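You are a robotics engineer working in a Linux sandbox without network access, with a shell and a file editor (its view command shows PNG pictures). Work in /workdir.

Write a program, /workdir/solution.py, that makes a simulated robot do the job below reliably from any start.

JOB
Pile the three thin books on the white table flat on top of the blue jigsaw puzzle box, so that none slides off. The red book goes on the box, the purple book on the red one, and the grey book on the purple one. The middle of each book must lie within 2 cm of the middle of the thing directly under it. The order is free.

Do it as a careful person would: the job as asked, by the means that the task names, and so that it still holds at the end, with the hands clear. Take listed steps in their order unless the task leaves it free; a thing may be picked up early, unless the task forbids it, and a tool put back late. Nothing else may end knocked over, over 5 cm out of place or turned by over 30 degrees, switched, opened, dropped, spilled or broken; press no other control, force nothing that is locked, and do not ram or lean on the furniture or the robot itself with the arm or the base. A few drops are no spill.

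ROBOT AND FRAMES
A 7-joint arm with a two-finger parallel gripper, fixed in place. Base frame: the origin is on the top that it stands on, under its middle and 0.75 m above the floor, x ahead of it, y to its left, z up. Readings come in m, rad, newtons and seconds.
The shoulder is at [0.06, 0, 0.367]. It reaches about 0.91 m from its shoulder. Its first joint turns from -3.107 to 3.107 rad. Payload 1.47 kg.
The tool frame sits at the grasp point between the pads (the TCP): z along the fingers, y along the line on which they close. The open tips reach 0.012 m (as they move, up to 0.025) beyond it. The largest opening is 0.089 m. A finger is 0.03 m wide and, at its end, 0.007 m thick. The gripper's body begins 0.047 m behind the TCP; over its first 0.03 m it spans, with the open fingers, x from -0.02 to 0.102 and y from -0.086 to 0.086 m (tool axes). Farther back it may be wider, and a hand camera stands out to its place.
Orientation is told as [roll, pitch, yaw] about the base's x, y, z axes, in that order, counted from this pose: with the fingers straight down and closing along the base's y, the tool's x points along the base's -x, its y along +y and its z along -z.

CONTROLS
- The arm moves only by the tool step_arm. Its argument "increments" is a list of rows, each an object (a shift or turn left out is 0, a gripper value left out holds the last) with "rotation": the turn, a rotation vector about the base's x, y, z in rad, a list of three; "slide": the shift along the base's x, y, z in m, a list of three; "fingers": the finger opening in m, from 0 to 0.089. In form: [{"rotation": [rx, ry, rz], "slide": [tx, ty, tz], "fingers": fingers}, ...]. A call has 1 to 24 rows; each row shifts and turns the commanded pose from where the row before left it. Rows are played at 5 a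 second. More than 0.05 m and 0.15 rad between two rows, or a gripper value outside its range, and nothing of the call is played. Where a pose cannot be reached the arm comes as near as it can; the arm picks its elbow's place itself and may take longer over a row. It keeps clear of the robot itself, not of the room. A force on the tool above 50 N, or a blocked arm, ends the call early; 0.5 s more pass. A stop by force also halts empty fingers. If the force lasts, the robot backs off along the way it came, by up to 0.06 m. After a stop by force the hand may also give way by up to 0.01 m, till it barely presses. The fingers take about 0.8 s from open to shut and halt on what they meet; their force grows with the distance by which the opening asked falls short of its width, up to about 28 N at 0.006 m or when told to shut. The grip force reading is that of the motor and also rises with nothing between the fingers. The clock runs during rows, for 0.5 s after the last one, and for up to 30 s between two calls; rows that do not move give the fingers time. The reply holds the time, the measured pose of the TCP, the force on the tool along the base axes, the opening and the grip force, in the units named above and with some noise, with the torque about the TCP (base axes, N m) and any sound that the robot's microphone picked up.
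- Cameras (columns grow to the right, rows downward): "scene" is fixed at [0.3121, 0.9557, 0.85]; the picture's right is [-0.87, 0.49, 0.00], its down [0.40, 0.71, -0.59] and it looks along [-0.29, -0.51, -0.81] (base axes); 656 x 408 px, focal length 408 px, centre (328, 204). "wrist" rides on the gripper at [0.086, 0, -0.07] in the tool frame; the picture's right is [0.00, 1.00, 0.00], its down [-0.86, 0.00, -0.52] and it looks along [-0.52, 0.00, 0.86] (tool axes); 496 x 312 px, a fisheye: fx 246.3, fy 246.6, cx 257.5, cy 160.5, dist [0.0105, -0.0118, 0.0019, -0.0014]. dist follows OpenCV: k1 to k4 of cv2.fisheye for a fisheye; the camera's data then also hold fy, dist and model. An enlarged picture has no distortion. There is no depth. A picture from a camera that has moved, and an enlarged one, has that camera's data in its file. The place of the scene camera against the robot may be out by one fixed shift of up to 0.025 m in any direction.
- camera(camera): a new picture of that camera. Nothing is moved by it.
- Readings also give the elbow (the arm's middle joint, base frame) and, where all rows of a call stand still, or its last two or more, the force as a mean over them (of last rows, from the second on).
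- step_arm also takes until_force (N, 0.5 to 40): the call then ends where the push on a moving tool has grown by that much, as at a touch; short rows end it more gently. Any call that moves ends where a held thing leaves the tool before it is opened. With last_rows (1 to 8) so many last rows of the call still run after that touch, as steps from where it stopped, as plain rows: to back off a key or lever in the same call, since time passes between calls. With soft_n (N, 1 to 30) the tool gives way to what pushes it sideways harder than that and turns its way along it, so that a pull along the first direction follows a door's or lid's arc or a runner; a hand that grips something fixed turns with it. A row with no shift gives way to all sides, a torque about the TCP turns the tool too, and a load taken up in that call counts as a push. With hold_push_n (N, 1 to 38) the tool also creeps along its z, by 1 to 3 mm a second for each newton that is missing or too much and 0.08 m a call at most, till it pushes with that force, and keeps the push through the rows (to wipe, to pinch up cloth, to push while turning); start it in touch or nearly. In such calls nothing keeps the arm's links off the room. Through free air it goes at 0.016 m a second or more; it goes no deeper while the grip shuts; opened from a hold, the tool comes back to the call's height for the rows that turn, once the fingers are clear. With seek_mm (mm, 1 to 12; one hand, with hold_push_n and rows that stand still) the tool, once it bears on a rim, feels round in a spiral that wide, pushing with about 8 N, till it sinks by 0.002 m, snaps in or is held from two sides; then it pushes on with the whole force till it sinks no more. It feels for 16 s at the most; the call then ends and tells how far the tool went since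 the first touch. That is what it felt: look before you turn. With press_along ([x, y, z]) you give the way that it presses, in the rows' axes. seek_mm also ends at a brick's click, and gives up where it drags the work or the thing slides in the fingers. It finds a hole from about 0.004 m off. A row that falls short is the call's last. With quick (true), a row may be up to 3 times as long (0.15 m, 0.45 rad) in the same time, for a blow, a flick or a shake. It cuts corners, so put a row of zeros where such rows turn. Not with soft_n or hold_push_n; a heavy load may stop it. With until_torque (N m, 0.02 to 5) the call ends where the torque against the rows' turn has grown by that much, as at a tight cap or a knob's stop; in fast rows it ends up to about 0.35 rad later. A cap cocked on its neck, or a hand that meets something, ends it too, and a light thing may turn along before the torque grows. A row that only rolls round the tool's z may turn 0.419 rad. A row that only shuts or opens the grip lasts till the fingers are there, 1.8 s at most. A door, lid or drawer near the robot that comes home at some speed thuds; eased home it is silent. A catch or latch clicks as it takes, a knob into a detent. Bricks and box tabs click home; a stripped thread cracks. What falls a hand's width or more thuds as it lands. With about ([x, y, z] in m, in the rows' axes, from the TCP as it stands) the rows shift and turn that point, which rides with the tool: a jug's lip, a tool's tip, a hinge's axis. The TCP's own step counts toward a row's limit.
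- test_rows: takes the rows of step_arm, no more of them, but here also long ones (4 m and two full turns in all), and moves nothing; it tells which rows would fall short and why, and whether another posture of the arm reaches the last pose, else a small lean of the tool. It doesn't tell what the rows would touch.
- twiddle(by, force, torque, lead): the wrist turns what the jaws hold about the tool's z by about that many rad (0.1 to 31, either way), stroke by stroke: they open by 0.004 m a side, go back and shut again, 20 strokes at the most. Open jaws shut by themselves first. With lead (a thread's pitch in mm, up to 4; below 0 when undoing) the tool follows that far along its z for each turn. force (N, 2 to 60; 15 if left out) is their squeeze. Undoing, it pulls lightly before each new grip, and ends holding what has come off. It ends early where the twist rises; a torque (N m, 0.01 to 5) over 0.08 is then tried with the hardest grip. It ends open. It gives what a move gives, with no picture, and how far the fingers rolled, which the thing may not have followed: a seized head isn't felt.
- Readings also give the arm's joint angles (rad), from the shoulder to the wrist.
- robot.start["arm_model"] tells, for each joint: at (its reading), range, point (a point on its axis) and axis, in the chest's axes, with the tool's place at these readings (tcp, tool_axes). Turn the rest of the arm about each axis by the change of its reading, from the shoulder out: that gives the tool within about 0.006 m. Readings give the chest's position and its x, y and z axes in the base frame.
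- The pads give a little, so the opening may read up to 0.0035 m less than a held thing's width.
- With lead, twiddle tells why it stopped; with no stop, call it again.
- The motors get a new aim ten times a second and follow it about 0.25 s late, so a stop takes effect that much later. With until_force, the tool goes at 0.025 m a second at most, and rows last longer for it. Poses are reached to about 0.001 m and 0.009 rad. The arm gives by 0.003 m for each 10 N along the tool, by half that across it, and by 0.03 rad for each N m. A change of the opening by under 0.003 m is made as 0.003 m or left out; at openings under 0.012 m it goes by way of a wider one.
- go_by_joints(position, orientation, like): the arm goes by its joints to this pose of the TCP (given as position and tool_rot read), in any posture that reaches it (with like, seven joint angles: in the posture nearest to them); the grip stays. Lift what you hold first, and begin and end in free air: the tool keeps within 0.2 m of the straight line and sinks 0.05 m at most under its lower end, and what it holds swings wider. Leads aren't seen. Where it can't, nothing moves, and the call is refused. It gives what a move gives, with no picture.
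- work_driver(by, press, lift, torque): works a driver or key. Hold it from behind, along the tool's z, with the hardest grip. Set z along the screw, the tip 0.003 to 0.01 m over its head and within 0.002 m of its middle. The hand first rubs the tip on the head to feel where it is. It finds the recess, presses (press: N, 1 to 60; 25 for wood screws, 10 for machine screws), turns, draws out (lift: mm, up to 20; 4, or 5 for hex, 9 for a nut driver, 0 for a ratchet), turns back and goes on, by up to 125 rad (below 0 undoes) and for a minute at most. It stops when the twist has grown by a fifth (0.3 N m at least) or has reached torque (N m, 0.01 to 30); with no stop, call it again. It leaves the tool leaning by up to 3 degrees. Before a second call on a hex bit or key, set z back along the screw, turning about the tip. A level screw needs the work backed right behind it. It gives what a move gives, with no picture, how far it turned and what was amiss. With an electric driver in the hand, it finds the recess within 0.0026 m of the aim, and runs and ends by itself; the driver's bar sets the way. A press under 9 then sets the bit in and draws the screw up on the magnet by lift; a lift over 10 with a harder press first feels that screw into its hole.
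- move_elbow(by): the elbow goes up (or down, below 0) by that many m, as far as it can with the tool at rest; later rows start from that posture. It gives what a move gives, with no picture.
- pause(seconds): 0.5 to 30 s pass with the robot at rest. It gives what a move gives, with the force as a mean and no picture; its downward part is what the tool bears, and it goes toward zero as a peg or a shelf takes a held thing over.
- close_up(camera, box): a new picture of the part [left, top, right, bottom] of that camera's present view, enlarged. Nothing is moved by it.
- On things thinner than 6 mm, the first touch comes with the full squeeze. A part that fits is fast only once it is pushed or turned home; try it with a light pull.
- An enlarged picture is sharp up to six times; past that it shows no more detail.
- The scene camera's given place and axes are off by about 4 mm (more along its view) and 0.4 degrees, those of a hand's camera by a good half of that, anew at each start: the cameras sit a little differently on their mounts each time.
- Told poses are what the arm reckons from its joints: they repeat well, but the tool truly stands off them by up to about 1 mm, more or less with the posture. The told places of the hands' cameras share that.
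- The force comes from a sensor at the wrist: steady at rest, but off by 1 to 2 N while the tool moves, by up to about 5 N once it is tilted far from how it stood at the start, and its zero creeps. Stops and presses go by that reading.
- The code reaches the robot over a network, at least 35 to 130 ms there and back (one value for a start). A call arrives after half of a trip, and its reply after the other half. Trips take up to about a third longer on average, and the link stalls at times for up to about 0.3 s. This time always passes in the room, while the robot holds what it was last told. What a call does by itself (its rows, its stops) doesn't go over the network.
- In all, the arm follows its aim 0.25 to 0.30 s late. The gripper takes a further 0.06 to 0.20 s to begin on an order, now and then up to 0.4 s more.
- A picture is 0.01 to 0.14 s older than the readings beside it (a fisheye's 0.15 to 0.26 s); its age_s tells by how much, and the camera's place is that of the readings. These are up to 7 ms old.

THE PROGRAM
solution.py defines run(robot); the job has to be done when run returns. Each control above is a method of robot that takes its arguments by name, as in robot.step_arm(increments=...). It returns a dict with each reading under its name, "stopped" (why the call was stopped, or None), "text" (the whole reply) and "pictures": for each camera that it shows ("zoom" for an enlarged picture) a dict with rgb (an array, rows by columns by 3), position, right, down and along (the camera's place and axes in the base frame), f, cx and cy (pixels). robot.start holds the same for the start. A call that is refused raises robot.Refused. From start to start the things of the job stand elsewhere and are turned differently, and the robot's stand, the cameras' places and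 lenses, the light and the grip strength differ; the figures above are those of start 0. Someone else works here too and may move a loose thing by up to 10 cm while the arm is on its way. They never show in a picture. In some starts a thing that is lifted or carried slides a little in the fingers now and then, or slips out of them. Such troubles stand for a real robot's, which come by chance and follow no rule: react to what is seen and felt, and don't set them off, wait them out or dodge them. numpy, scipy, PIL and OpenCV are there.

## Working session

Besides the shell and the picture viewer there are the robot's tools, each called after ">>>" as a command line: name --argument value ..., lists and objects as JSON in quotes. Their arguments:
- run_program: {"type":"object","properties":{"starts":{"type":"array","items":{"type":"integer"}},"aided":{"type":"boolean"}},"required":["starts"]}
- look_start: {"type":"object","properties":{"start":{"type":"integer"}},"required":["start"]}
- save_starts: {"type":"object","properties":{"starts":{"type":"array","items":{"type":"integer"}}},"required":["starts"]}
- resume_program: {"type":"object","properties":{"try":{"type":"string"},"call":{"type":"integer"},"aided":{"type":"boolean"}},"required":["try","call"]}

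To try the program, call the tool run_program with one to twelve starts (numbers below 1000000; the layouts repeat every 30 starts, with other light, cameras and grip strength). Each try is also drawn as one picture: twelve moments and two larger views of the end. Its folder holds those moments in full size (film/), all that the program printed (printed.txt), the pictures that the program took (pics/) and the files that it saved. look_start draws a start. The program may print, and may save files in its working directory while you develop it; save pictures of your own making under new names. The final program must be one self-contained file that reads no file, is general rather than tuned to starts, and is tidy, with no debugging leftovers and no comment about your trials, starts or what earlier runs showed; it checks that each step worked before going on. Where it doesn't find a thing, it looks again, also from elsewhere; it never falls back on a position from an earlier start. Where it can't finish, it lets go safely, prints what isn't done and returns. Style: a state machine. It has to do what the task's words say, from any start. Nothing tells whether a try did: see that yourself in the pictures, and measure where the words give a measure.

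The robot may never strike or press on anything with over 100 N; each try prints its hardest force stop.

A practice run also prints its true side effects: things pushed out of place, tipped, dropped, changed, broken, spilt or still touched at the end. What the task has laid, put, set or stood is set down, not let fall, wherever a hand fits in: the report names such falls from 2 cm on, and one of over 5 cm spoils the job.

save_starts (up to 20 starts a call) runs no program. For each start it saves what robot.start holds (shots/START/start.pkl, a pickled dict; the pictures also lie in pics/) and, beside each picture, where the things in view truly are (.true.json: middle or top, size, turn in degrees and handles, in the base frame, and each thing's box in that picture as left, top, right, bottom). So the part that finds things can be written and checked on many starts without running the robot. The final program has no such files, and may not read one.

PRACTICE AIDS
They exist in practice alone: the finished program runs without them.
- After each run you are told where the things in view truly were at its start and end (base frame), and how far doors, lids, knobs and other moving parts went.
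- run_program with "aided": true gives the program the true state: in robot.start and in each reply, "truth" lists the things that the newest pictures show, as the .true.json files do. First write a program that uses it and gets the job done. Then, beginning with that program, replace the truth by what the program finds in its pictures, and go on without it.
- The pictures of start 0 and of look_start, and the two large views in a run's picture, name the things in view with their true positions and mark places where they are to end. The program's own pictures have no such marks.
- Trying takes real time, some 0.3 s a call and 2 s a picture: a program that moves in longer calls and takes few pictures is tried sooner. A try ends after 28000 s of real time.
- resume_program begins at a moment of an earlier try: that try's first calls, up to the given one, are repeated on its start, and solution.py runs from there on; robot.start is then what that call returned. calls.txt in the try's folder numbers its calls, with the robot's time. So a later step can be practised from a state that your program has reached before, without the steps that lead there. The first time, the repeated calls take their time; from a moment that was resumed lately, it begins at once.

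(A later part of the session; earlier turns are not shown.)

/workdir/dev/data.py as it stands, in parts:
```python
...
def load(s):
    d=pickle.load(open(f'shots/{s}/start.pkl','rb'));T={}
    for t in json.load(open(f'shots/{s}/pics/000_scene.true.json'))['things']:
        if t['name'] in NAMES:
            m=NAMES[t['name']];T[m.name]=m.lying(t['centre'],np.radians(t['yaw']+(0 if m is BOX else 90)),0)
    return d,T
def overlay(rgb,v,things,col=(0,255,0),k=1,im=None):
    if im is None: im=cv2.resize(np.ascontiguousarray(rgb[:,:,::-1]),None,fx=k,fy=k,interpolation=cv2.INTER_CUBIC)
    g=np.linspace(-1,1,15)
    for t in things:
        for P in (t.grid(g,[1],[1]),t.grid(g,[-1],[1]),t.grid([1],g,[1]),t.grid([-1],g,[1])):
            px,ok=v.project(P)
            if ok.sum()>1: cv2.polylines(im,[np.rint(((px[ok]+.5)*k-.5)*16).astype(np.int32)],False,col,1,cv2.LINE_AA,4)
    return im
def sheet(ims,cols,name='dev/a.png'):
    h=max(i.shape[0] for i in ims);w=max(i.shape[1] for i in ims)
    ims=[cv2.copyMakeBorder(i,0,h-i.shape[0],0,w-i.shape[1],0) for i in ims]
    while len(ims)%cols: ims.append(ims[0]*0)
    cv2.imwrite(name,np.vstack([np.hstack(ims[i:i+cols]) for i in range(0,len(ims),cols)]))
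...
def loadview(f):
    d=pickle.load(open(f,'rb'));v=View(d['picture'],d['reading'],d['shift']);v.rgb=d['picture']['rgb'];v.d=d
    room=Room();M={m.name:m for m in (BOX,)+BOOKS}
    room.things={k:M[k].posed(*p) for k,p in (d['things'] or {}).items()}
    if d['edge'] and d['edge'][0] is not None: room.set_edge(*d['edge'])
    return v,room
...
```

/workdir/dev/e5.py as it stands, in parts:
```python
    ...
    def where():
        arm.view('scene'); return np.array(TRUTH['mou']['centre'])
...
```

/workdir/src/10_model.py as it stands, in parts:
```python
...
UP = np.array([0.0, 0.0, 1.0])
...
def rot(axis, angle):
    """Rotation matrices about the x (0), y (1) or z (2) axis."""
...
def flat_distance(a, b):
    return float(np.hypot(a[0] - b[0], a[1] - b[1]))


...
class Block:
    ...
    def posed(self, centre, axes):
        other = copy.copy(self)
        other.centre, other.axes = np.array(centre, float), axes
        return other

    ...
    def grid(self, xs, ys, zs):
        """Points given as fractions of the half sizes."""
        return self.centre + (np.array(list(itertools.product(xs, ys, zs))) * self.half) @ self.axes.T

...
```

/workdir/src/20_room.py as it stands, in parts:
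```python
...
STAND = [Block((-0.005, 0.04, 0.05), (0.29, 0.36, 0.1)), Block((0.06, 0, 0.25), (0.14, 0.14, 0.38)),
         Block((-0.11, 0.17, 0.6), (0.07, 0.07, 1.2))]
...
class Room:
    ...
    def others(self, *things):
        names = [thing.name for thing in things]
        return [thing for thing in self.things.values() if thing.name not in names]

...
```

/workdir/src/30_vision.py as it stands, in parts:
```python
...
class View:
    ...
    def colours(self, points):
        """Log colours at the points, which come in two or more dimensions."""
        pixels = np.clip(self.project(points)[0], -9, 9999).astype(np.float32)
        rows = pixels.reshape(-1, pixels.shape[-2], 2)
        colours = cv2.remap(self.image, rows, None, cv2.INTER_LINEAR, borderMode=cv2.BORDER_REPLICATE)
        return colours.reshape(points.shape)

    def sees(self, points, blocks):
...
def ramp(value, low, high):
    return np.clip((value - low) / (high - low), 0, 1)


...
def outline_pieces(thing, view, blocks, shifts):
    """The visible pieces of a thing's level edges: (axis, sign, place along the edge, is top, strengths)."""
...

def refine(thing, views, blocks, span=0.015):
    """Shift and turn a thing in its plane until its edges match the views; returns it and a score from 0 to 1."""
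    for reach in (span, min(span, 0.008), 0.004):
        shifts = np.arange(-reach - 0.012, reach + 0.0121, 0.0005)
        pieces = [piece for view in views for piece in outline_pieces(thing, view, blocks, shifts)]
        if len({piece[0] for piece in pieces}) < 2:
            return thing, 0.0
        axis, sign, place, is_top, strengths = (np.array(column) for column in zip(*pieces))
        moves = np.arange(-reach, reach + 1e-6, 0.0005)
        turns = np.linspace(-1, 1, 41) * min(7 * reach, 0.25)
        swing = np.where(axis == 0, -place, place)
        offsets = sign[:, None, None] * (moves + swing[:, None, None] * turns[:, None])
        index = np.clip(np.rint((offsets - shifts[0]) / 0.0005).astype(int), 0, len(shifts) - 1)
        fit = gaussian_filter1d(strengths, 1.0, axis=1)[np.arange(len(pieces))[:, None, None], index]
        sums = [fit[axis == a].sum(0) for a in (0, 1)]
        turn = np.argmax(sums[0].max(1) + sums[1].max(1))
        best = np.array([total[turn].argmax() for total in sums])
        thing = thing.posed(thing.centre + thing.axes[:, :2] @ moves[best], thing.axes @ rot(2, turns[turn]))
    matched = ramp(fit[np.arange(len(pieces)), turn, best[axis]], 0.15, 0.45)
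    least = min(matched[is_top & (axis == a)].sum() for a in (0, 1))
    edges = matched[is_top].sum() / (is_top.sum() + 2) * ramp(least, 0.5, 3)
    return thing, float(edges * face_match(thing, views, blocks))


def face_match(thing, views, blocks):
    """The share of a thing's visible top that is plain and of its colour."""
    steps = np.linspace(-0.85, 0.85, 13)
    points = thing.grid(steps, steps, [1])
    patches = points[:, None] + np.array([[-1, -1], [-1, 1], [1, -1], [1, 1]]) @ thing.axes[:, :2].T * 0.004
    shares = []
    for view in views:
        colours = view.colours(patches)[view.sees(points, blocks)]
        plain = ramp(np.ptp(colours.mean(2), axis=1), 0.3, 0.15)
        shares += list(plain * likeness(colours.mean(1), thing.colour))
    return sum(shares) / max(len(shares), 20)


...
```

```bash
cd /workdir; grep -n -A60 'END plan cpu 0.1' runs/010_start0/printed.txt | head -90 | cut -c1-200
```

```text
362:  END plan cpu 0.1 red[-0.013  0.684  0.072] 82 err[ 1 -1  1] pur[-0.012  0.681  0.094] 54 err[ 2 -1  0] jig[-0.018  0.686  0.03 ] 8 err[0 0 0] gre[0.283 0.484 0.011] -90 err[ 0 -2  0]
363-STATE grasp 2
364-    247.8 step_arm {'n': 1} p[0.2603, 0.4347, 0.2054] r[0.002, 0.37, -2.002] F[0.5, 0.2, 0.0] M[-0.04, 0.08, 0.02] w0.0549 g0 q[1.15, 0.06, -0.01, 2.52, -0.0, 0.19, 0.0] 
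365-    249.5 go_by_joints {'dq': 0.01} p[0.3085, 0.4204, 0.1074] r[-0.506, -0.201, -2.176] F[-0.3, 0.6, 0.5] M[-0.08, -0.07, 0.06] w0.0549 g0 q[0.66, 0.6, 0.21, 1.94, 0.46, 0.92, -0.4] 
366-    251.3 go_by_joints {'dq': 0.01} p[0.4045, 0.4416, 0.1909] r[-1.569, 0.002, -2.238] F[0.0, -0.4, 0.6] M[-0.07, -0.05, -0.02] w0.0549 g0 q[0.2, 1.13, 0.4, 1.36, 0.95, 1.66, -0.82] 
367-    252.4 go_by_joints {'dq': 0.0} p[0.4033, 0.4421, 0.121] r[-1.571, 0.0, -2.236] F[0.1, -0.5, 0.7] M[-0.09, -0.08, -0.02] w0.0549 g0 q[0.2, 1.33, 0.43, 1.22, 0.86, 1.62, -0.84] 
368-    254.0 step_arm {'n': 5} p[0.4043, 0.4424, 0.0117] r[-1.569, 0.002, -2.236] F[0.3, -0.5, 0.7] M[-0.06, -0.04, -0.02] w0.0549 g0 q[0.29, 1.73, 0.43, 0.74, 0.79, 1.7, -0.82] 
369-    255.1 pause {} p[0.4041, 0.4421, 0.0114] r[-1.569, 0.002, -2.236] F[0.1, -0.5, 0.7] M[-0.08, -0.06, -0.03] w0.0549 g0 q[0.29, 1.73, 0.42, 0.75, 0.79, 1.7, -0.83] 
370-    258.6 step_arm {'until_force': 6, 'n': 14} p[0.3512, 0.484, 0.0111] r[-1.569, 0.002, -2.238] F[0.3, -1.0, 0.2] M[-0.02, 0.02, -0.08] w0.0549 g0 q[0.33, 1.61, 0.45, 1.02, 0.84, 1.52, -0.91] 
371-      picture 43 scene [('red', [-0.014, 0.685, 0.071], 90), ('jig', [-0.018, 0.686, 0.03], 0), ('pur', [-0.014, 0.682, 0.094], 90), ('gre', [0.225, 0.522, 0.011], 90)]
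372-        refine jig span 0.006 -> [-0.019  0.692  0.03 ] 7.7 score 0.46 moved 6
373-        refine jig span 0.025 -> [-0.019  0.692  0.03 ] 7.8 score 0.46 moved 17
374-        refine gre span 0.006 -> [0.287 0.493 0.011] -91.1 score 0.03 moved 10
375-        refine gre span 0.025 -> [0.224 0.523 0.011] -88.8 score 0.93 moved 1
376-        refine gre span 0.025 -> [0.225 0.433 0.011] -90.1 score 0.38 moved 6
377-        refine gre span 0.025 -> [0.235 0.378 0.011] -89.8 score 0.24 moved 9
378-  END grasp cpu 0.6 red[-0.013  0.684  0.072] 82 err[ 1 -1  1] pur[-0.012  0.681  0.094] 54 err[ 2 -1  0] jig[-0.018  0.686  0.03 ] 8 err[0 0 0] gre[0.224 0.523 0.011] -89 err[-1  1  0]
379-grasp: something has been moved
380-STATE recover 2
381-    260.8 step_arm {'n': 5} p[0.4031, 0.4416, 0.0108] r[-1.576, -0.002, -2.236] F[-0.3, 0.0, 0.5] M[-0.07, -0.03, -0.01] w0.0549 g0 q[0.28, 1.74, 0.44, 0.75, 0.78, 1.7, -0.82] 
382-    263.0 step_arm {'n': 8} p[0.4041, 0.4429, 0.1213] r[-1.567, 0.0, -2.229] F[0.4, -0.6, 0.0] M[0.0, 0.04, -0.03] w0.0549 g0 q[0.2, 1.33, 0.43, 1.2, 0.86, 1.63, -0.83] 
383-  END recover cpu 0.0 red[-0.013  0.684  0.072] 82 err[ 1 -1  1] pur[-0.012  0.681  0.094] 54 err[ 2 -1  0] jig[-0.018  0.686  0.03 ] 8 err[0 0 0] gre[0.224 0.523 0.011] -89 err[-1  1  0]
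384-STATE choose 2
385-  END choose cpu 0.0 red[-0.013  0.684  0.072] 82 err[ 1 -1  1] pur[-0.012  0.681  0.094] 54 err[ 2 -1  0] jig[-0.018  0.686  0.03 ] 8 err[0 0 0] gre[0.224 0.523 0.011] -89 err[-1  1  0]
386-STATE locate 2
387-    264.2 go_by_joints {'dq': 0.01} p[0.4041, 0.4423, 0.1915] r[-1.567, 0.0, -2.23] F[0.5, -0.1, 1.2] M[-0.11, -0.09, 0.03] w0.0549 g0 q[0.14, 1.16, 0.5, 1.36, 0.87, 1.61, -0.78] 
388-    265.8 go_by_joints {'dq': 0.01} p[0.2853, 0.4464, 0.115] r[-0.539, -0.183, -2.119] F[0.3, 0.0, 0.5] M[-0.01, 0.0, 0.01] w0.0549 g0 q[0.58, 0.63, 0.36, 1.91, 0.39, 0.91, -0.35] 
389-    267.5 go_by_joints {'dq': 0.05} p[0.2078, 0.4702, 0.2057] r[0.003, 0.37, -1.876] F[0.9, -0.3, 0.9] M[0.0, 0.16, 0.06] w0.0549 g0 q[0.99, 0.1, 0.26, 2.46, -0.11, 0.21, 0.09] 
390-    268.6 pause {} p[0.208, 0.4701, 0.2056] r[0.002, 0.37, -1.876] F[0.7, -0.1, 0.8] M[-0.04, 0.13, 0.04] w0.0549 g0 q[0.99, 0.1, 0.26, 2.47, -0.11, 0.21, 0.08] 
391-      picture 44 wrist [('red', [-0.014, 0.685, 0.071], 90), ('jig', [-0.018, 0.686, 0.03], 0), ('pur', [-0.014, 0.682, 0.094], 90), ('gre', [0.225, 0.522, 0.011], 90)]
392-        refine gre span 0.025 -> [0.225 0.54  0.011] -88.6 score 0.68 moved 18
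393-        refine gre span 0.025 -> [0.224 0.54  0.011] -88.8 score 0.65 moved 13
394-        refine gre span 0.025 -> [0.202 0.562 0.011] 1.1 score 0.44 moved 5
395-        refine gre span 0.025 -> [0.223 0.597 0.011] -88.8 score 0.00 moved 18
396-        refine gre span 0.025 -> [0.155 0.522 0.011] -78.8 score 0.00 moved 32
397-        refine gre span 0.025 -> [0.23  0.474 0.011] -90.3 score 0.00 moved 7
398-      picture 45 scene [('red', [-0.014, 0.685, 0.071], 90), ('jig', [-0.018, 0.686, 0.03], 0), ('pur', [-0.014, 0.682, 0.094], 90), ('gre', [0.225, 0.522, 0.011], 90)]
399-        refine jig span 0.006 -> [-0.019  0.691  0.03 ] 7.7 score 0.65 moved 5
400-        refine jig span 0.025 -> [-0.02   0.691  0.03 ] 7.8 score 0.63 moved 12
401-  END locate cpu 0.8 red[-0.013  0.684  0.072] 82 err[ 1 -1  1] pur[-0.012  0.681  0.094] 54 err[ 2 -1  0] jig[-0.018  0.686  0.03 ] 8 err[0 0 0] gre[0.225 0.54  0.011] -89 err[ 0 18  0]
402-STATE plan 2
403-  END plan cpu 0.4 red[-0.013  0.684  0.072] 82 err[ 1 -1  1] pur[-0.012  0.681  0.094] 54 err[ 2 -1  0] jig[-0.018  0.686  0.03 ] 8 err[0 0 0] gre[0.225 0.54  0.011] -89 err[ 0 18  0]
404-STATE slide 2
405-    271.2 go_by_joints {'dq': 0.04} p[0.2196, 0.5501, 0.0985] r[-0.004, 0.173, -1.939] F[0.4, -0.5, 0.0] M[0.01, 0.05, 0.0] w0.0549 g0 q[1.44, 0.61, -0.15, 1.98, 0.18, 0.39, -0.03] 
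406-    272.6 step_arm {'n': 1} p[0.2193, 0.55, 0.0982] r[0.002, 0.171, -1.937] F[0.0, 0.1, 0.7] M[-0.03, 0.03, -0.01] w0.0000 g22 q[1.45, 0.61, -0.15, 1.98, 0.17, 0.39, -0.03] 
407-    276.4 step_arm {'until_force': 4, 'n': 15} p[0.22, 0.5504, 0.0476] r[0.003, 0.176, -1.937] F[0.3, 0.0, 0.9] M[-0.02, 0.07, 0.0] w0.0000 g23 q[1.42, 0.74, -0.12, 1.95, 0.18, 0.29, -0.04] STOP s
408-      picture 46 wrist [('red', [-0.014, 0.685, 0.071], 90), ('jig', [-0.018, 0.686, 0.03], 0), ('pur', [-0.014, 0.682, 0.094], 90), ('gre', [0.225, 0.522, 0.011], 90)]
409-        refine gre span 0.006 -> [0.226 0.546 0.011] -90.0 score 0.36 moved 6
410-        refine gre span 0.025 -> [0.227 0.521 0.011] -89.8 score 0.75 moved 5
411-        refine gre span 0.025 -> [0.227 0.567 0.011] -90.6 score 0.00 moved 18
412-        refine gre span 0.025 -> [0.205 0.543 0.011] 0.1 score 0.47 moved 5
413-        refine gre span 0.025 -> [0.138 0.537 0.011] -175.2 score 0.29 moved 14
414-        refine gre span 0.025 -> [0.126 0.513 0.011] -80.3 score 0.24 moved 26
415-  END slide cpu 0.4 red[-0.013  0.684  0.072] 82 err[ 1 -1  1] pur[-0.012  0.681  0.094] 54 err[ 2 -1  0] jig[-0.018  0.686  0.03 ] 8 err[0 0 0] gre[0.227 0.521 0.011] -90 err[ 2 -1  0]
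416-slide: something has been moved
417-STATE recover 2
418-    278.2 step_arm {'n': 4} p[0.2188, 0.5485, 0.0975] r[-0.005, 0.178, -1.948] F[0.4, 0.6, 0.5] M[-0.12, 0.08, 0.0] w0.0000 g22 q[1.43, 0.6, -0.13, 2.0, 0.16, 0.37, -0.02] 
419-  END recover cpu 0.0 red[-0.013  0.684  0.072] 82 err[ 1 -1  1] pur[-0.012  0.681  0.094] 54 err[ 2 -1  0] jig[-0.018  0.686  0.03 ] 8 err[0 0 0] gre[0.227 0.521 0.011] -90 err[ 2 -1  0]
420-STATE choose 2
421-  END choose cpu 0.0 red[-0.013  0.684  0.072] 82 err[ 1 -1  1] pur[-0.012  0.681  0.094] 54 err[ 2 -1  0] jig[-0.018  0.686  0.03 ] 8 err[0 0 0] gre[0.227 0.521 0.011] -90 err[ 2 -1  0]
422-STATE locate 2
--
549:  END plan cpu 0.1 red[-0.013  0.684  0.072] 82 err[ 1 -1  1] pur[-0.012  0.681  0.094] 54 err[ 2 -1  0] jig[-0.018  0.686  0.03 ] 8 err[0 0 0] gre[0.283 0.442 0.011] -93 err[-1 -2  0]
550-STATE grasp 2
551-    333.7 step_arm {'n': 1} p[0.2608, 0.4091, 0.2056] r[0.0, 0.367, -2.026] F[0.3, 0.4, 0.2] M[-0.07, 0.08, -0.01] w0.0549 g0 q[1.19, -0.0, -0.08, 2.6, 0.0, 0.18, -0.0] 
552-    335.4 go_by_joints {'dq': 0.01} p[0.3102, 0.369, 0.1062] r[-0.485, -0.225, -2.208] F[-0.4, 0.5, 0.6] M[-0.08, -0.08, 0.03] w0.0549 g0 q[0.65, 0.51, 0.14, 2.07, 0.48, 0.92, -0.46] 
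553-    337.9 go_by_joints {'dq': 0.02} p[0.4017, 0.3936, 0.1913] r[-1.567, -0.002, -2.286] F[0.3, -0.4, 0.3] M[-0.05, -0.01, 0.0] w0.0549 g0 q[0.08, 1.03, 0.4, 1.55, 0.93, 1.63, -0.89] 
554-    339.7 go_by_joints {'dq': 0.01} p[0.4015, 0.3946, 0.1219] r[-1.567, -0.002, -2.286] F[0.2, -0.3, 0.3] M[-0.04, -0.01, -0.01] w0.0549 g0 q[0.15, 1.2, 0.33, 1.42, 0.92, 1.64, -0.96] 
555-    341.3 step_arm {'n': 5} p[0.4017, 0.3933, 0.0105] r[-1.571, 0.005, -2.292] F[0.1, -0.7, 0.7] M[-0.08, -0.04, -0.05] w0.0549 g0 q[0.19, 1.56, 0.32, 1.08, 0.86, 1.65, -0.99] 
556-    342.4 pause {} p[0.4013, 0.3931, 0.0105] r[-1.571, 0.003, -2.294] F[0.3, -0.4, 0.6] M[-0.06, -0.03, -0.01] w0.0549 g0 q[0.19, 1.55, 0.32, 1.09, 0.86, 1.65, -0.99] 
557-    345.9 step_arm {'until_force': 6, 'n': 14} p[0.3509, 0.4391, 0.0103] r[-1.578, 0.002, -2.294] F[0.5, -0.4, 0.5] M[-0.07, -0.04, 0.01] w0.0549 g0 q[0.25, 1.5, 0.37, 1.25, 0.91, 1.51, -1.04] 
558-      picture 62 scene [('red', [-0.014, 0.685, 0.071], 90), ('jig', [-0.018, 0.686, 0.03], 0), ('pur', [-0.014, 0.682, 0.094], 90), ('gre', [0.284, 0.444, 0.011], 90)]
559-        refine jig span 0.006 -> [-0.019  0.692  0.03 ] 7.7 score 0.50 moved 6
560-        refine jig span 0.025 -> [-0.019  0.692  0.03 ] 7.8 score 0.47 moved 17
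561-        refine gre span 0.006 -> [0.281 0.445 0.011] -93.2 score 0.73 moved 4
562-    347.7 step_arm {'n': 1} p[0.3509, 0.4391, 0.01] r[-1.578, 0.0, -2.285] F[0.2, 0.0, 0.9] M[-0.18, -0.11, 0.02] w0.0220 g28 q[0.25, 1.5, 0.37, 1.24, 0.9, 1.52, -1.03] 
563-    348.9 step_arm {'n': 3} p[0.3509, 0.4383, 0.0253] r[-1.569, 0.0, -2.287] F[-0.1, -0.8, -3.9] M[-0.07, -0.28, -0.09] w0.0220 g28 q[0.24, 1.44, 0.37, 1.3, 0.91, 1.5, -1.03] 
564-  END grasp cpu 0.4 red[-0.013  0.684  0.072] 82 err[ 1 -1  1] pur[-0.012  0.681  0.094] 54 err[ 2 -1  0] jig[-0.018  0.686  0.03 ] 8 err[0 0 0] gre[0.283 0.442 0.026] -93 err[-1 -2 15]
565-STATE carry 2
566-    351.6 step_arm {'n': 10} p[0.3229, 0.4566, 0.1536] r[-1.571, 0.005, -2.337] F[-0.3, -0.2, -3.4] M[-0.13, -0.33, -0.02] w0.0220 g28 q[0.19, 1.02, 0.45, 1.74, 1.07, 1.4, -1.04] 
567-    354.3 step_arm {'n': 10} p[0.1827, 0.5488, 0.1524] r[-1.522, 0.024, -2.632] F[1.0, -0.9, -3.6] M[-0.19, -0.27, 0.09] w0.0220 g28 q[0.32, 0.92, 0.68, 2.12, 1.74, 0.96, -1.48] 
568-    355.4 go_by_joints {'dq': 0.02} p[0.1842, 0.5483, 0.1537] r[-1.531, 0.025, -2.626] F[0.5, -1.1, -4.1] M[-0.13, -0.22, 0.0] w0.0220 g29 q[0.13, 1.08, 0.89, 2.11, 1.6, 0.77, -1.5] 
569-    357.8 step_arm {'n': 9} p[0.0702, 0.6218, 0.1529] r[-1.506, 0.05, -2.853] F[1.2, -0.9, -3.6] M[-0.25, -0.2, 0.15] w0.0220 g27 q[0.41, 1.19, 0.96, 2.07, 2.38, 0.76, -2.15] 
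570-      picture 63 scene [('red', [-0.014, 0.685, 0.071], 90), ('jig', [-0.018, 0.686, 0.03], 0), ('pur', [-0.014, 0.682, 0.094], 90), ('gre', [0.016, 0.663, 0.148], 90)]
571-        refine jig span 0.006 -> [-0.02   0.692  0.03 ] 7.6 score 0.59 moved 6
572-        refine jig span 0.025 -> [-0.02   0.692  0.03 ] 7.6 score 0.59 moved 13
573-        refine jig span 0.025 -> [0.025 0.658 0.03 ] 97.7 score 0.25 moved 18
574-  END carry cpu 0.4 red[-0.013  0.684  0.072] 82 err[ 1 -1  1] pur[-0.012  0.681  0.094] 54 err[ 2 -1  0] jig[-0.018  0.686  0.03 ] 8 err[0 0 0] gre[0.015 0.661 0.148] -126 err[-1 -2  0]
575-STATE lay 2
576-    360.6 step_arm {'until_force': 8, 'n': 9} p[0.0733, 0.6214, 0.1285] r[-1.512, 0.056, -2.854] F[0.9, -0.7, -3.4] M[-0.28, -0.2, 0.12] w0.0220 g28 q[0.43, 1.24, 0.92, 2.04, 2.33, 0.79, -2.14] 
```

```bash
cd /workdir; cat > dev/v1.py <<'E'
exec(open('dev/data.py').read())
import sys
ims=[]
for f in sys.argv[1:]:
    v,room=loadview(f)
    k=2 if v.d['camera']=='wrist' else 1.5
    im=overlay(v.rgb,v,list(room.things.values()),k=k)
    ims.append(im)
sheet(ims,2 if len(ims)>1 else 1)
E
python3 dev/v1.py runs/010_start0/view044.pkl runs/010_start0/view046.pkl
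```

```text
(no output)
```

View /workdir/dev/a.png

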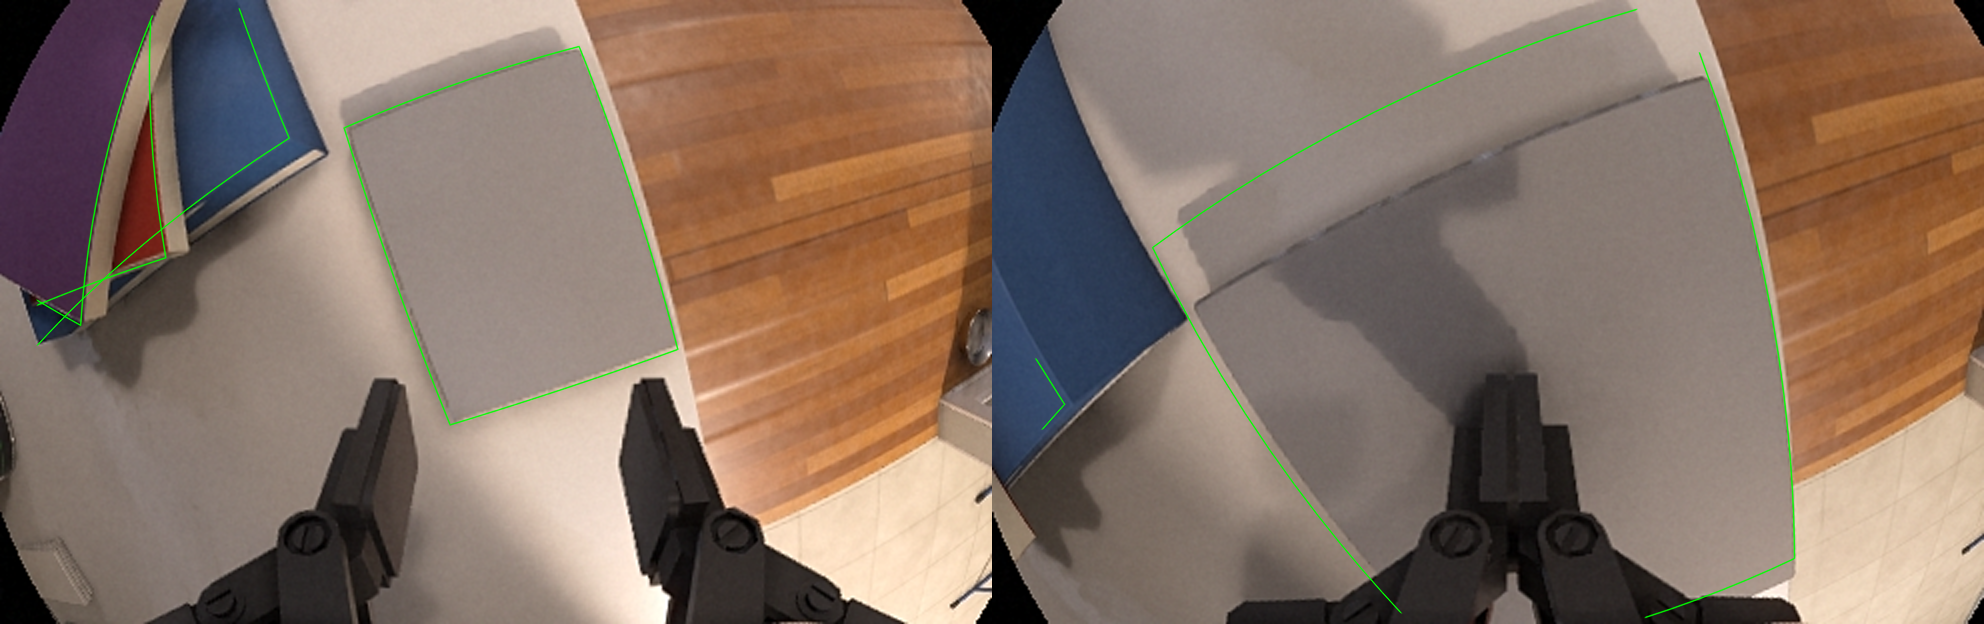

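```bash
cd /workdir; cat > dev/v2.py <<'E'
exec(open('dev/data.py').read())
v,room=loadview('runs/010_start0/view044.pkl')
t=room.things['grey book'];t=t.posed([.225,.522,.011],t.axes)
shifts=np.arange(-.03,.0301,.002)
for axis,sign in itertools.product((0,1),(1,-1)):
    n=sign*t.axes[:,axis];al=t.axes[:,1-axis]
    P=t.centre+n*t.half[axis]+UP*t.half[2]+np.linspace(-.03,.03,15)[:,None]*al
    c=v.colours(P[None]+shifts[:,None,None]*n).mean(1)
    print(axis,sign,n.round(1));print(np.exp(c[:,1]).round().astype(int)); print((100*(c[:,0]-c[:,2])).round().astype(int))
sh=np.arange(-.03,.0301,.0005)
p=outline_pieces(t,v,room.others(t)+STAND,sh)
for a,s in itertools.product((0,1),(1,-1)):
    q=[x[4] for x in p if x[0]==a and x[1]==s and x[3]]
    print(a,s,len(q),(np.sum(q,0)[::4]*10).round().astype(int))
E
python3 dev/v2.py
```

```text
0 1 [ 0. -1.  0.]
[148 149 149 149 149 150 150 150 150 150 150 150 150 153 176 181 182 185 190 195 200 203 205 208 209 210 211 213 214 214 212]
[15 15 15 15 15 15 15 15 15 15 15 15 15 18 21 23 22 22 21 21 20 20 20 20 19 19 19 18 18 18 18]
0 -1 [-0.  1. -0.]
[143 143 143 143 143 143 143 144 144 144 144 144 144 144 136 134 140 142 147 150 153 156 159 161 175 197 201 202 203 204 204]
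[15 14 14 15 15 15 15 15 14 14 14 14 14 14 15 15 15 15 15 15 15 15 15 15 16 17 17 17 17 17 17]
1 1 [1. 0. 0.]
[145 145 145 145 146 145 146 145 146 146 146 147 146 146 146 166 186 184 134 109 110 110 110 110 110 110 110 110 109 109 110]
[16 16 16 16 16 16 16 16 16 16 16 16 16 16 17 19 20 26 50 73 75 74 75 75 76 76 77 77 77 76 74]
1 -1 [-1. -0. -0.]
[144 144 143 144 143 143 143 143 143 143 143 143 143 140 128 140 146 154 163 170 174 177 179 180 180 179 178 176 174 173 171]
[14 14 14 14 14 14 14 15 15 15 15 15 15 15 19 21 22 22 21 21 21 21 21 21 21 21 21 21 21 20 20]
0 1 4 [ 2  1  2  0  2  1  2  1  2  1  2  0  1 18 27  2  1  5  9 11  6  0  0  0  0  0  0  2  0  2  2]
0 -1 7 [ 3  4  3  5  2  4  1  3  3  2  3  2  1  8 37 20  8  9  9  5  4  3  1 13 51 25  0  1  1  0  2]
1 1 9 [ 3  3  3  3  3  3  3  3  3  3  6  3  1  0 15 68  6 34 58 22  0  0  0  0  0  0  0  0  0  0  0]
1 -1 9 [ 3  3  4  3  3  2  4  2  3  4  3  2  1 45  8 37 11 28 25  1  0  1  8  2  9 14 18 13  5  3 10]
```

```bash
cd /workdir; cat > dev/b1.py <<'E'
# benchmark of refine on saved views: python3 dev/b1.py camera runs...
exec(open('dev/data.py').read())
import sys,os
cam=sys.argv[1];rows=[]
rng=np.random.default_rng(0)
for run in sys.argv[2:]:
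    files=sorted(glob.glob(run+'/view*.pkl'))
    for i,f in enumerate(files[:-1]):
        d=pickle.load(open(f,'rb'))
        if d['camera']!=cam or not d['truth'] or not d['things']: continue
        if cam=='scene' and not np.any(d['shift']): continue
        v,room=loadview(f);later=loadview(files[i+1])[1]
        for k,t in d['truth'].items():
            c=[r.things[k] for r in (later,room) if k in r.things and np.linalg.norm(r.things[k].centre-t['centre'])<.02]
            if not c: continue
            room.things[k]=c[0].posed(t['centre'],c[0].axes)
        for k,t in d['truth'].items():
            if k not in room.things or np.linalg.norm(room.things[k].centre-t['centre'])>1e-6: continue
            th=room.things[k];blocks=room.others(th)+STAND;g=np.linspace(-1,1,7)
            shown=v.sees(th.grid(g,g,[1]),blocks).mean()
            if shown<.6 or (cam=='wrist' and (flat_distance(v.eye,th.centre)>.15)): continue
            guess=th.posed(th.centre+np.r_[rng.uniform(-.012,.012,2),0],th.axes@rot(2,rng.uniform(-.08,.08)))
            fit,score=refine(guess,[v],blocks,.025)
            rows.append((f,k[:3],1000*flat_distance(fit.centre,th.centre),score,shown,v.eye[2]-th.top))
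for k in ('red','pur','gre','jig'):
    r=np.array([x[2:] for x in rows if x[1]==k])
    if len(r): print(k,len(r),'err med %.1f p90 %.1f max %.1f'%(np.median(r[:,0]),np.percentile(r[:,0],90),r[:,0].max()),'score min %.2f p10 %.2f med %.2f'%(r[:,1].min(),np.percentile(r[:,1],10),np.median(r[:,1])))
lim=6 if cam=='wrist' else 9
bad=[x for x in rows if x[2]>lim or x[3]<.55]
print(len(bad),'bad; false accepts',sum(x[3]>=.55 for x in bad))
for x in bad[:int(os.environ.get('N',12))]: print('%s %s err %.0f score %.2f shown %.2f h %.2f'%x)
E
export OMP_NUM_THREADS=1; python3 dev/b1.py wrist runs/009_* runs/010_* & python3 dev/b1.py scene runs/009_* runs/010_* > /tmp/o; wait; cat /tmp/o
```

```text
red 19 err med 1.5 p90 3.4 max 5.3 score min 0.55 p10 0.61 med 0.79
pur 20 err med 1.8 p90 3.9 max 3.9 score min 0.55 p10 0.58 med 0.73
gre 22 err med 2.4 p90 18.2 max 18.7 score min 0.56 p10 0.59 med 0.71
jig 6 err med 0.5 p90 2.3 max 2.4 score min 0.84 p10 0.87 med 0.92
6 bad; false accepts 4
runs/010_start0/view023.pkl pur err 1 score 0.55 shown 0.92 h 0.28
runs/010_start0/view044.pkl gre err 18 score 0.66 shown 0.96 h 0.28
runs/010_start0/view047.pkl gre err 18 score 0.72 shown 0.88 h 0.28
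runs/010_start0/view050.pkl gre err 18 score 0.78 shown 0.88 h 0.28
runs/010_start0/view053.pkl gre err 19 score 0.76 shown 0.88 h 0.28
runs/010_start7/view022.pkl red err 1 score 0.55 shown 0.63 h 0.11
red 33 err med 2.9 p90 4.3 max 4.6 score min 0.79 p10 0.84 med 0.90
pur 54 err med 1.2 p90 4.1 max 12.0 score min 0.62 p10 0.76 med 0.88
gre 66 err med 2.1 p90 5.1 max 6.9 score min 0.57 p10 0.73 med 0.87
jig 17 err med 2.3 p90 2.9 max 3.2 score min 0.70 p10 0.71 med 0.84
1 bad; false accepts 1
runs/010_start11/view033.pkl pur err 12 score 0.62 shown 0.86 h 1.08
```

```bash
cd /workdir; python3 - <<'E'
import re
s=open('src/30_vision.py').read()
old=s[s.index('def refine('):s.index('def face_match(')]
new='''def refine(thing, views, blocks, span=0.015):
    """Shift and turn a thing in its plane until its edges match the views; returns it and a score from 0 to 1."""
    for reach in (span, min(span, 0.008), 0.004):
        shifts = np.arange(-reach - 0.012, reach + 0.0121, 0.0005)
        pieces = [piece for view in views for piece in outline_pieces(thing, view, blocks, shifts)]
        if len({piece[0] for piece in pieces}) < 2:
            return thing, 0.0
        axis, sign, place, is_top, strengths = (np.array(column) for column in zip(*pieces))
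        moves = np.arange(-reach, reach + 1e-6, 0.0005)
        turns = np.linspace(-1, 1, 41) * min(7 * reach, 0.25)
        grows = np.array([-0.002, -0.001, 0, 0.001])  # a thing may look a little smaller or larger than it is
        swing = np.where(axis == 0, -place, place)
        offsets = sign[:, None, None] * (moves + swing[:, None, None] * turns[:, None])
        index = np.rint((offsets + grows[:, None, None, None] - shifts[0]) / 0.0005).astype(int)
        fit = gaussian_filter1d(strengths, 1.0, axis=1)[np.arange(len(pieces))[:, None, None],
                                                        np.clip(index, 0, len(shifts) - 1)]
        sums = [sum(np.sqrt(1 + fit[:, (axis == a) & (sign == s)].sum(1)) for s in (1, -1)) for a in (0, 1)]
        totals = sums[0].max(-1) + sums[1].max(-1) - 2e4 * grows[:, None] ** 2
        grow, turn = np.unravel_index(totals.argmax(), totals.shape)
        best = np.array([total[grow, turn].argmax() for total in sums])
        thing = thing.posed(thing.centre + thing.axes[:, :2] @ moves[best], thing.axes @ rot(2, turns[turn]))
    matched = ramp(fit[grow, np.arange(len(pieces)), turn, best[axis]], 0.15, 0.45)
    least = min(matched[is_top & (axis == a)].sum() for a in (0, 1))
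    edges = matched[is_top].sum() / (is_top.sum() + 2) * ramp(least, 0.5, 3)
    return thing, float(edges * face_match(thing, views, blocks))


'''
open('src/30_vision.py','w').write(s.replace(old,new))
E
export OMP_NUM_THREADS=1; python3 dev/b1.py wrist runs/009_* runs/010_* & python3 dev/b1.py scene runs/009_* runs/010_* > /tmp/o; wait; cat /tmp/o
```

```text
red 19 err med 2.2 p90 3.0 max 3.2 score min 0.75 p10 0.87 med 0.93
pur 20 err med 1.4 p90 2.6 max 3.0 score min 0.84 p10 0.85 med 0.91
gre 22 err med 1.7 p90 2.8 max 3.5 score min 0.67 p10 0.83 med 0.87
jig 6 err med 0.8 p90 2.0 max 2.1 score min 0.87 p10 0.91 med 0.95
0 bad; false accepts 0
red 33 err med 3.2 p90 5.3 max 5.8 score min 0.81 p10 0.86 med 0.93
pur 54 err med 1.1 p90 3.6 max 11.0 score min 0.66 p10 0.76 med 0.89
gre 66 err med 2.3 p90 5.1 max 6.9 score min 0.57 p10 0.74 med 0.90
jig 17 err med 2.3 p90 2.8 max 3.2 score min 0.69 p10 0.69 med 0.84
1 bad; false accepts 1
runs/010_start11/view033.pkl pur err 11 score 0.73 shown 0.86 h 1.08
```

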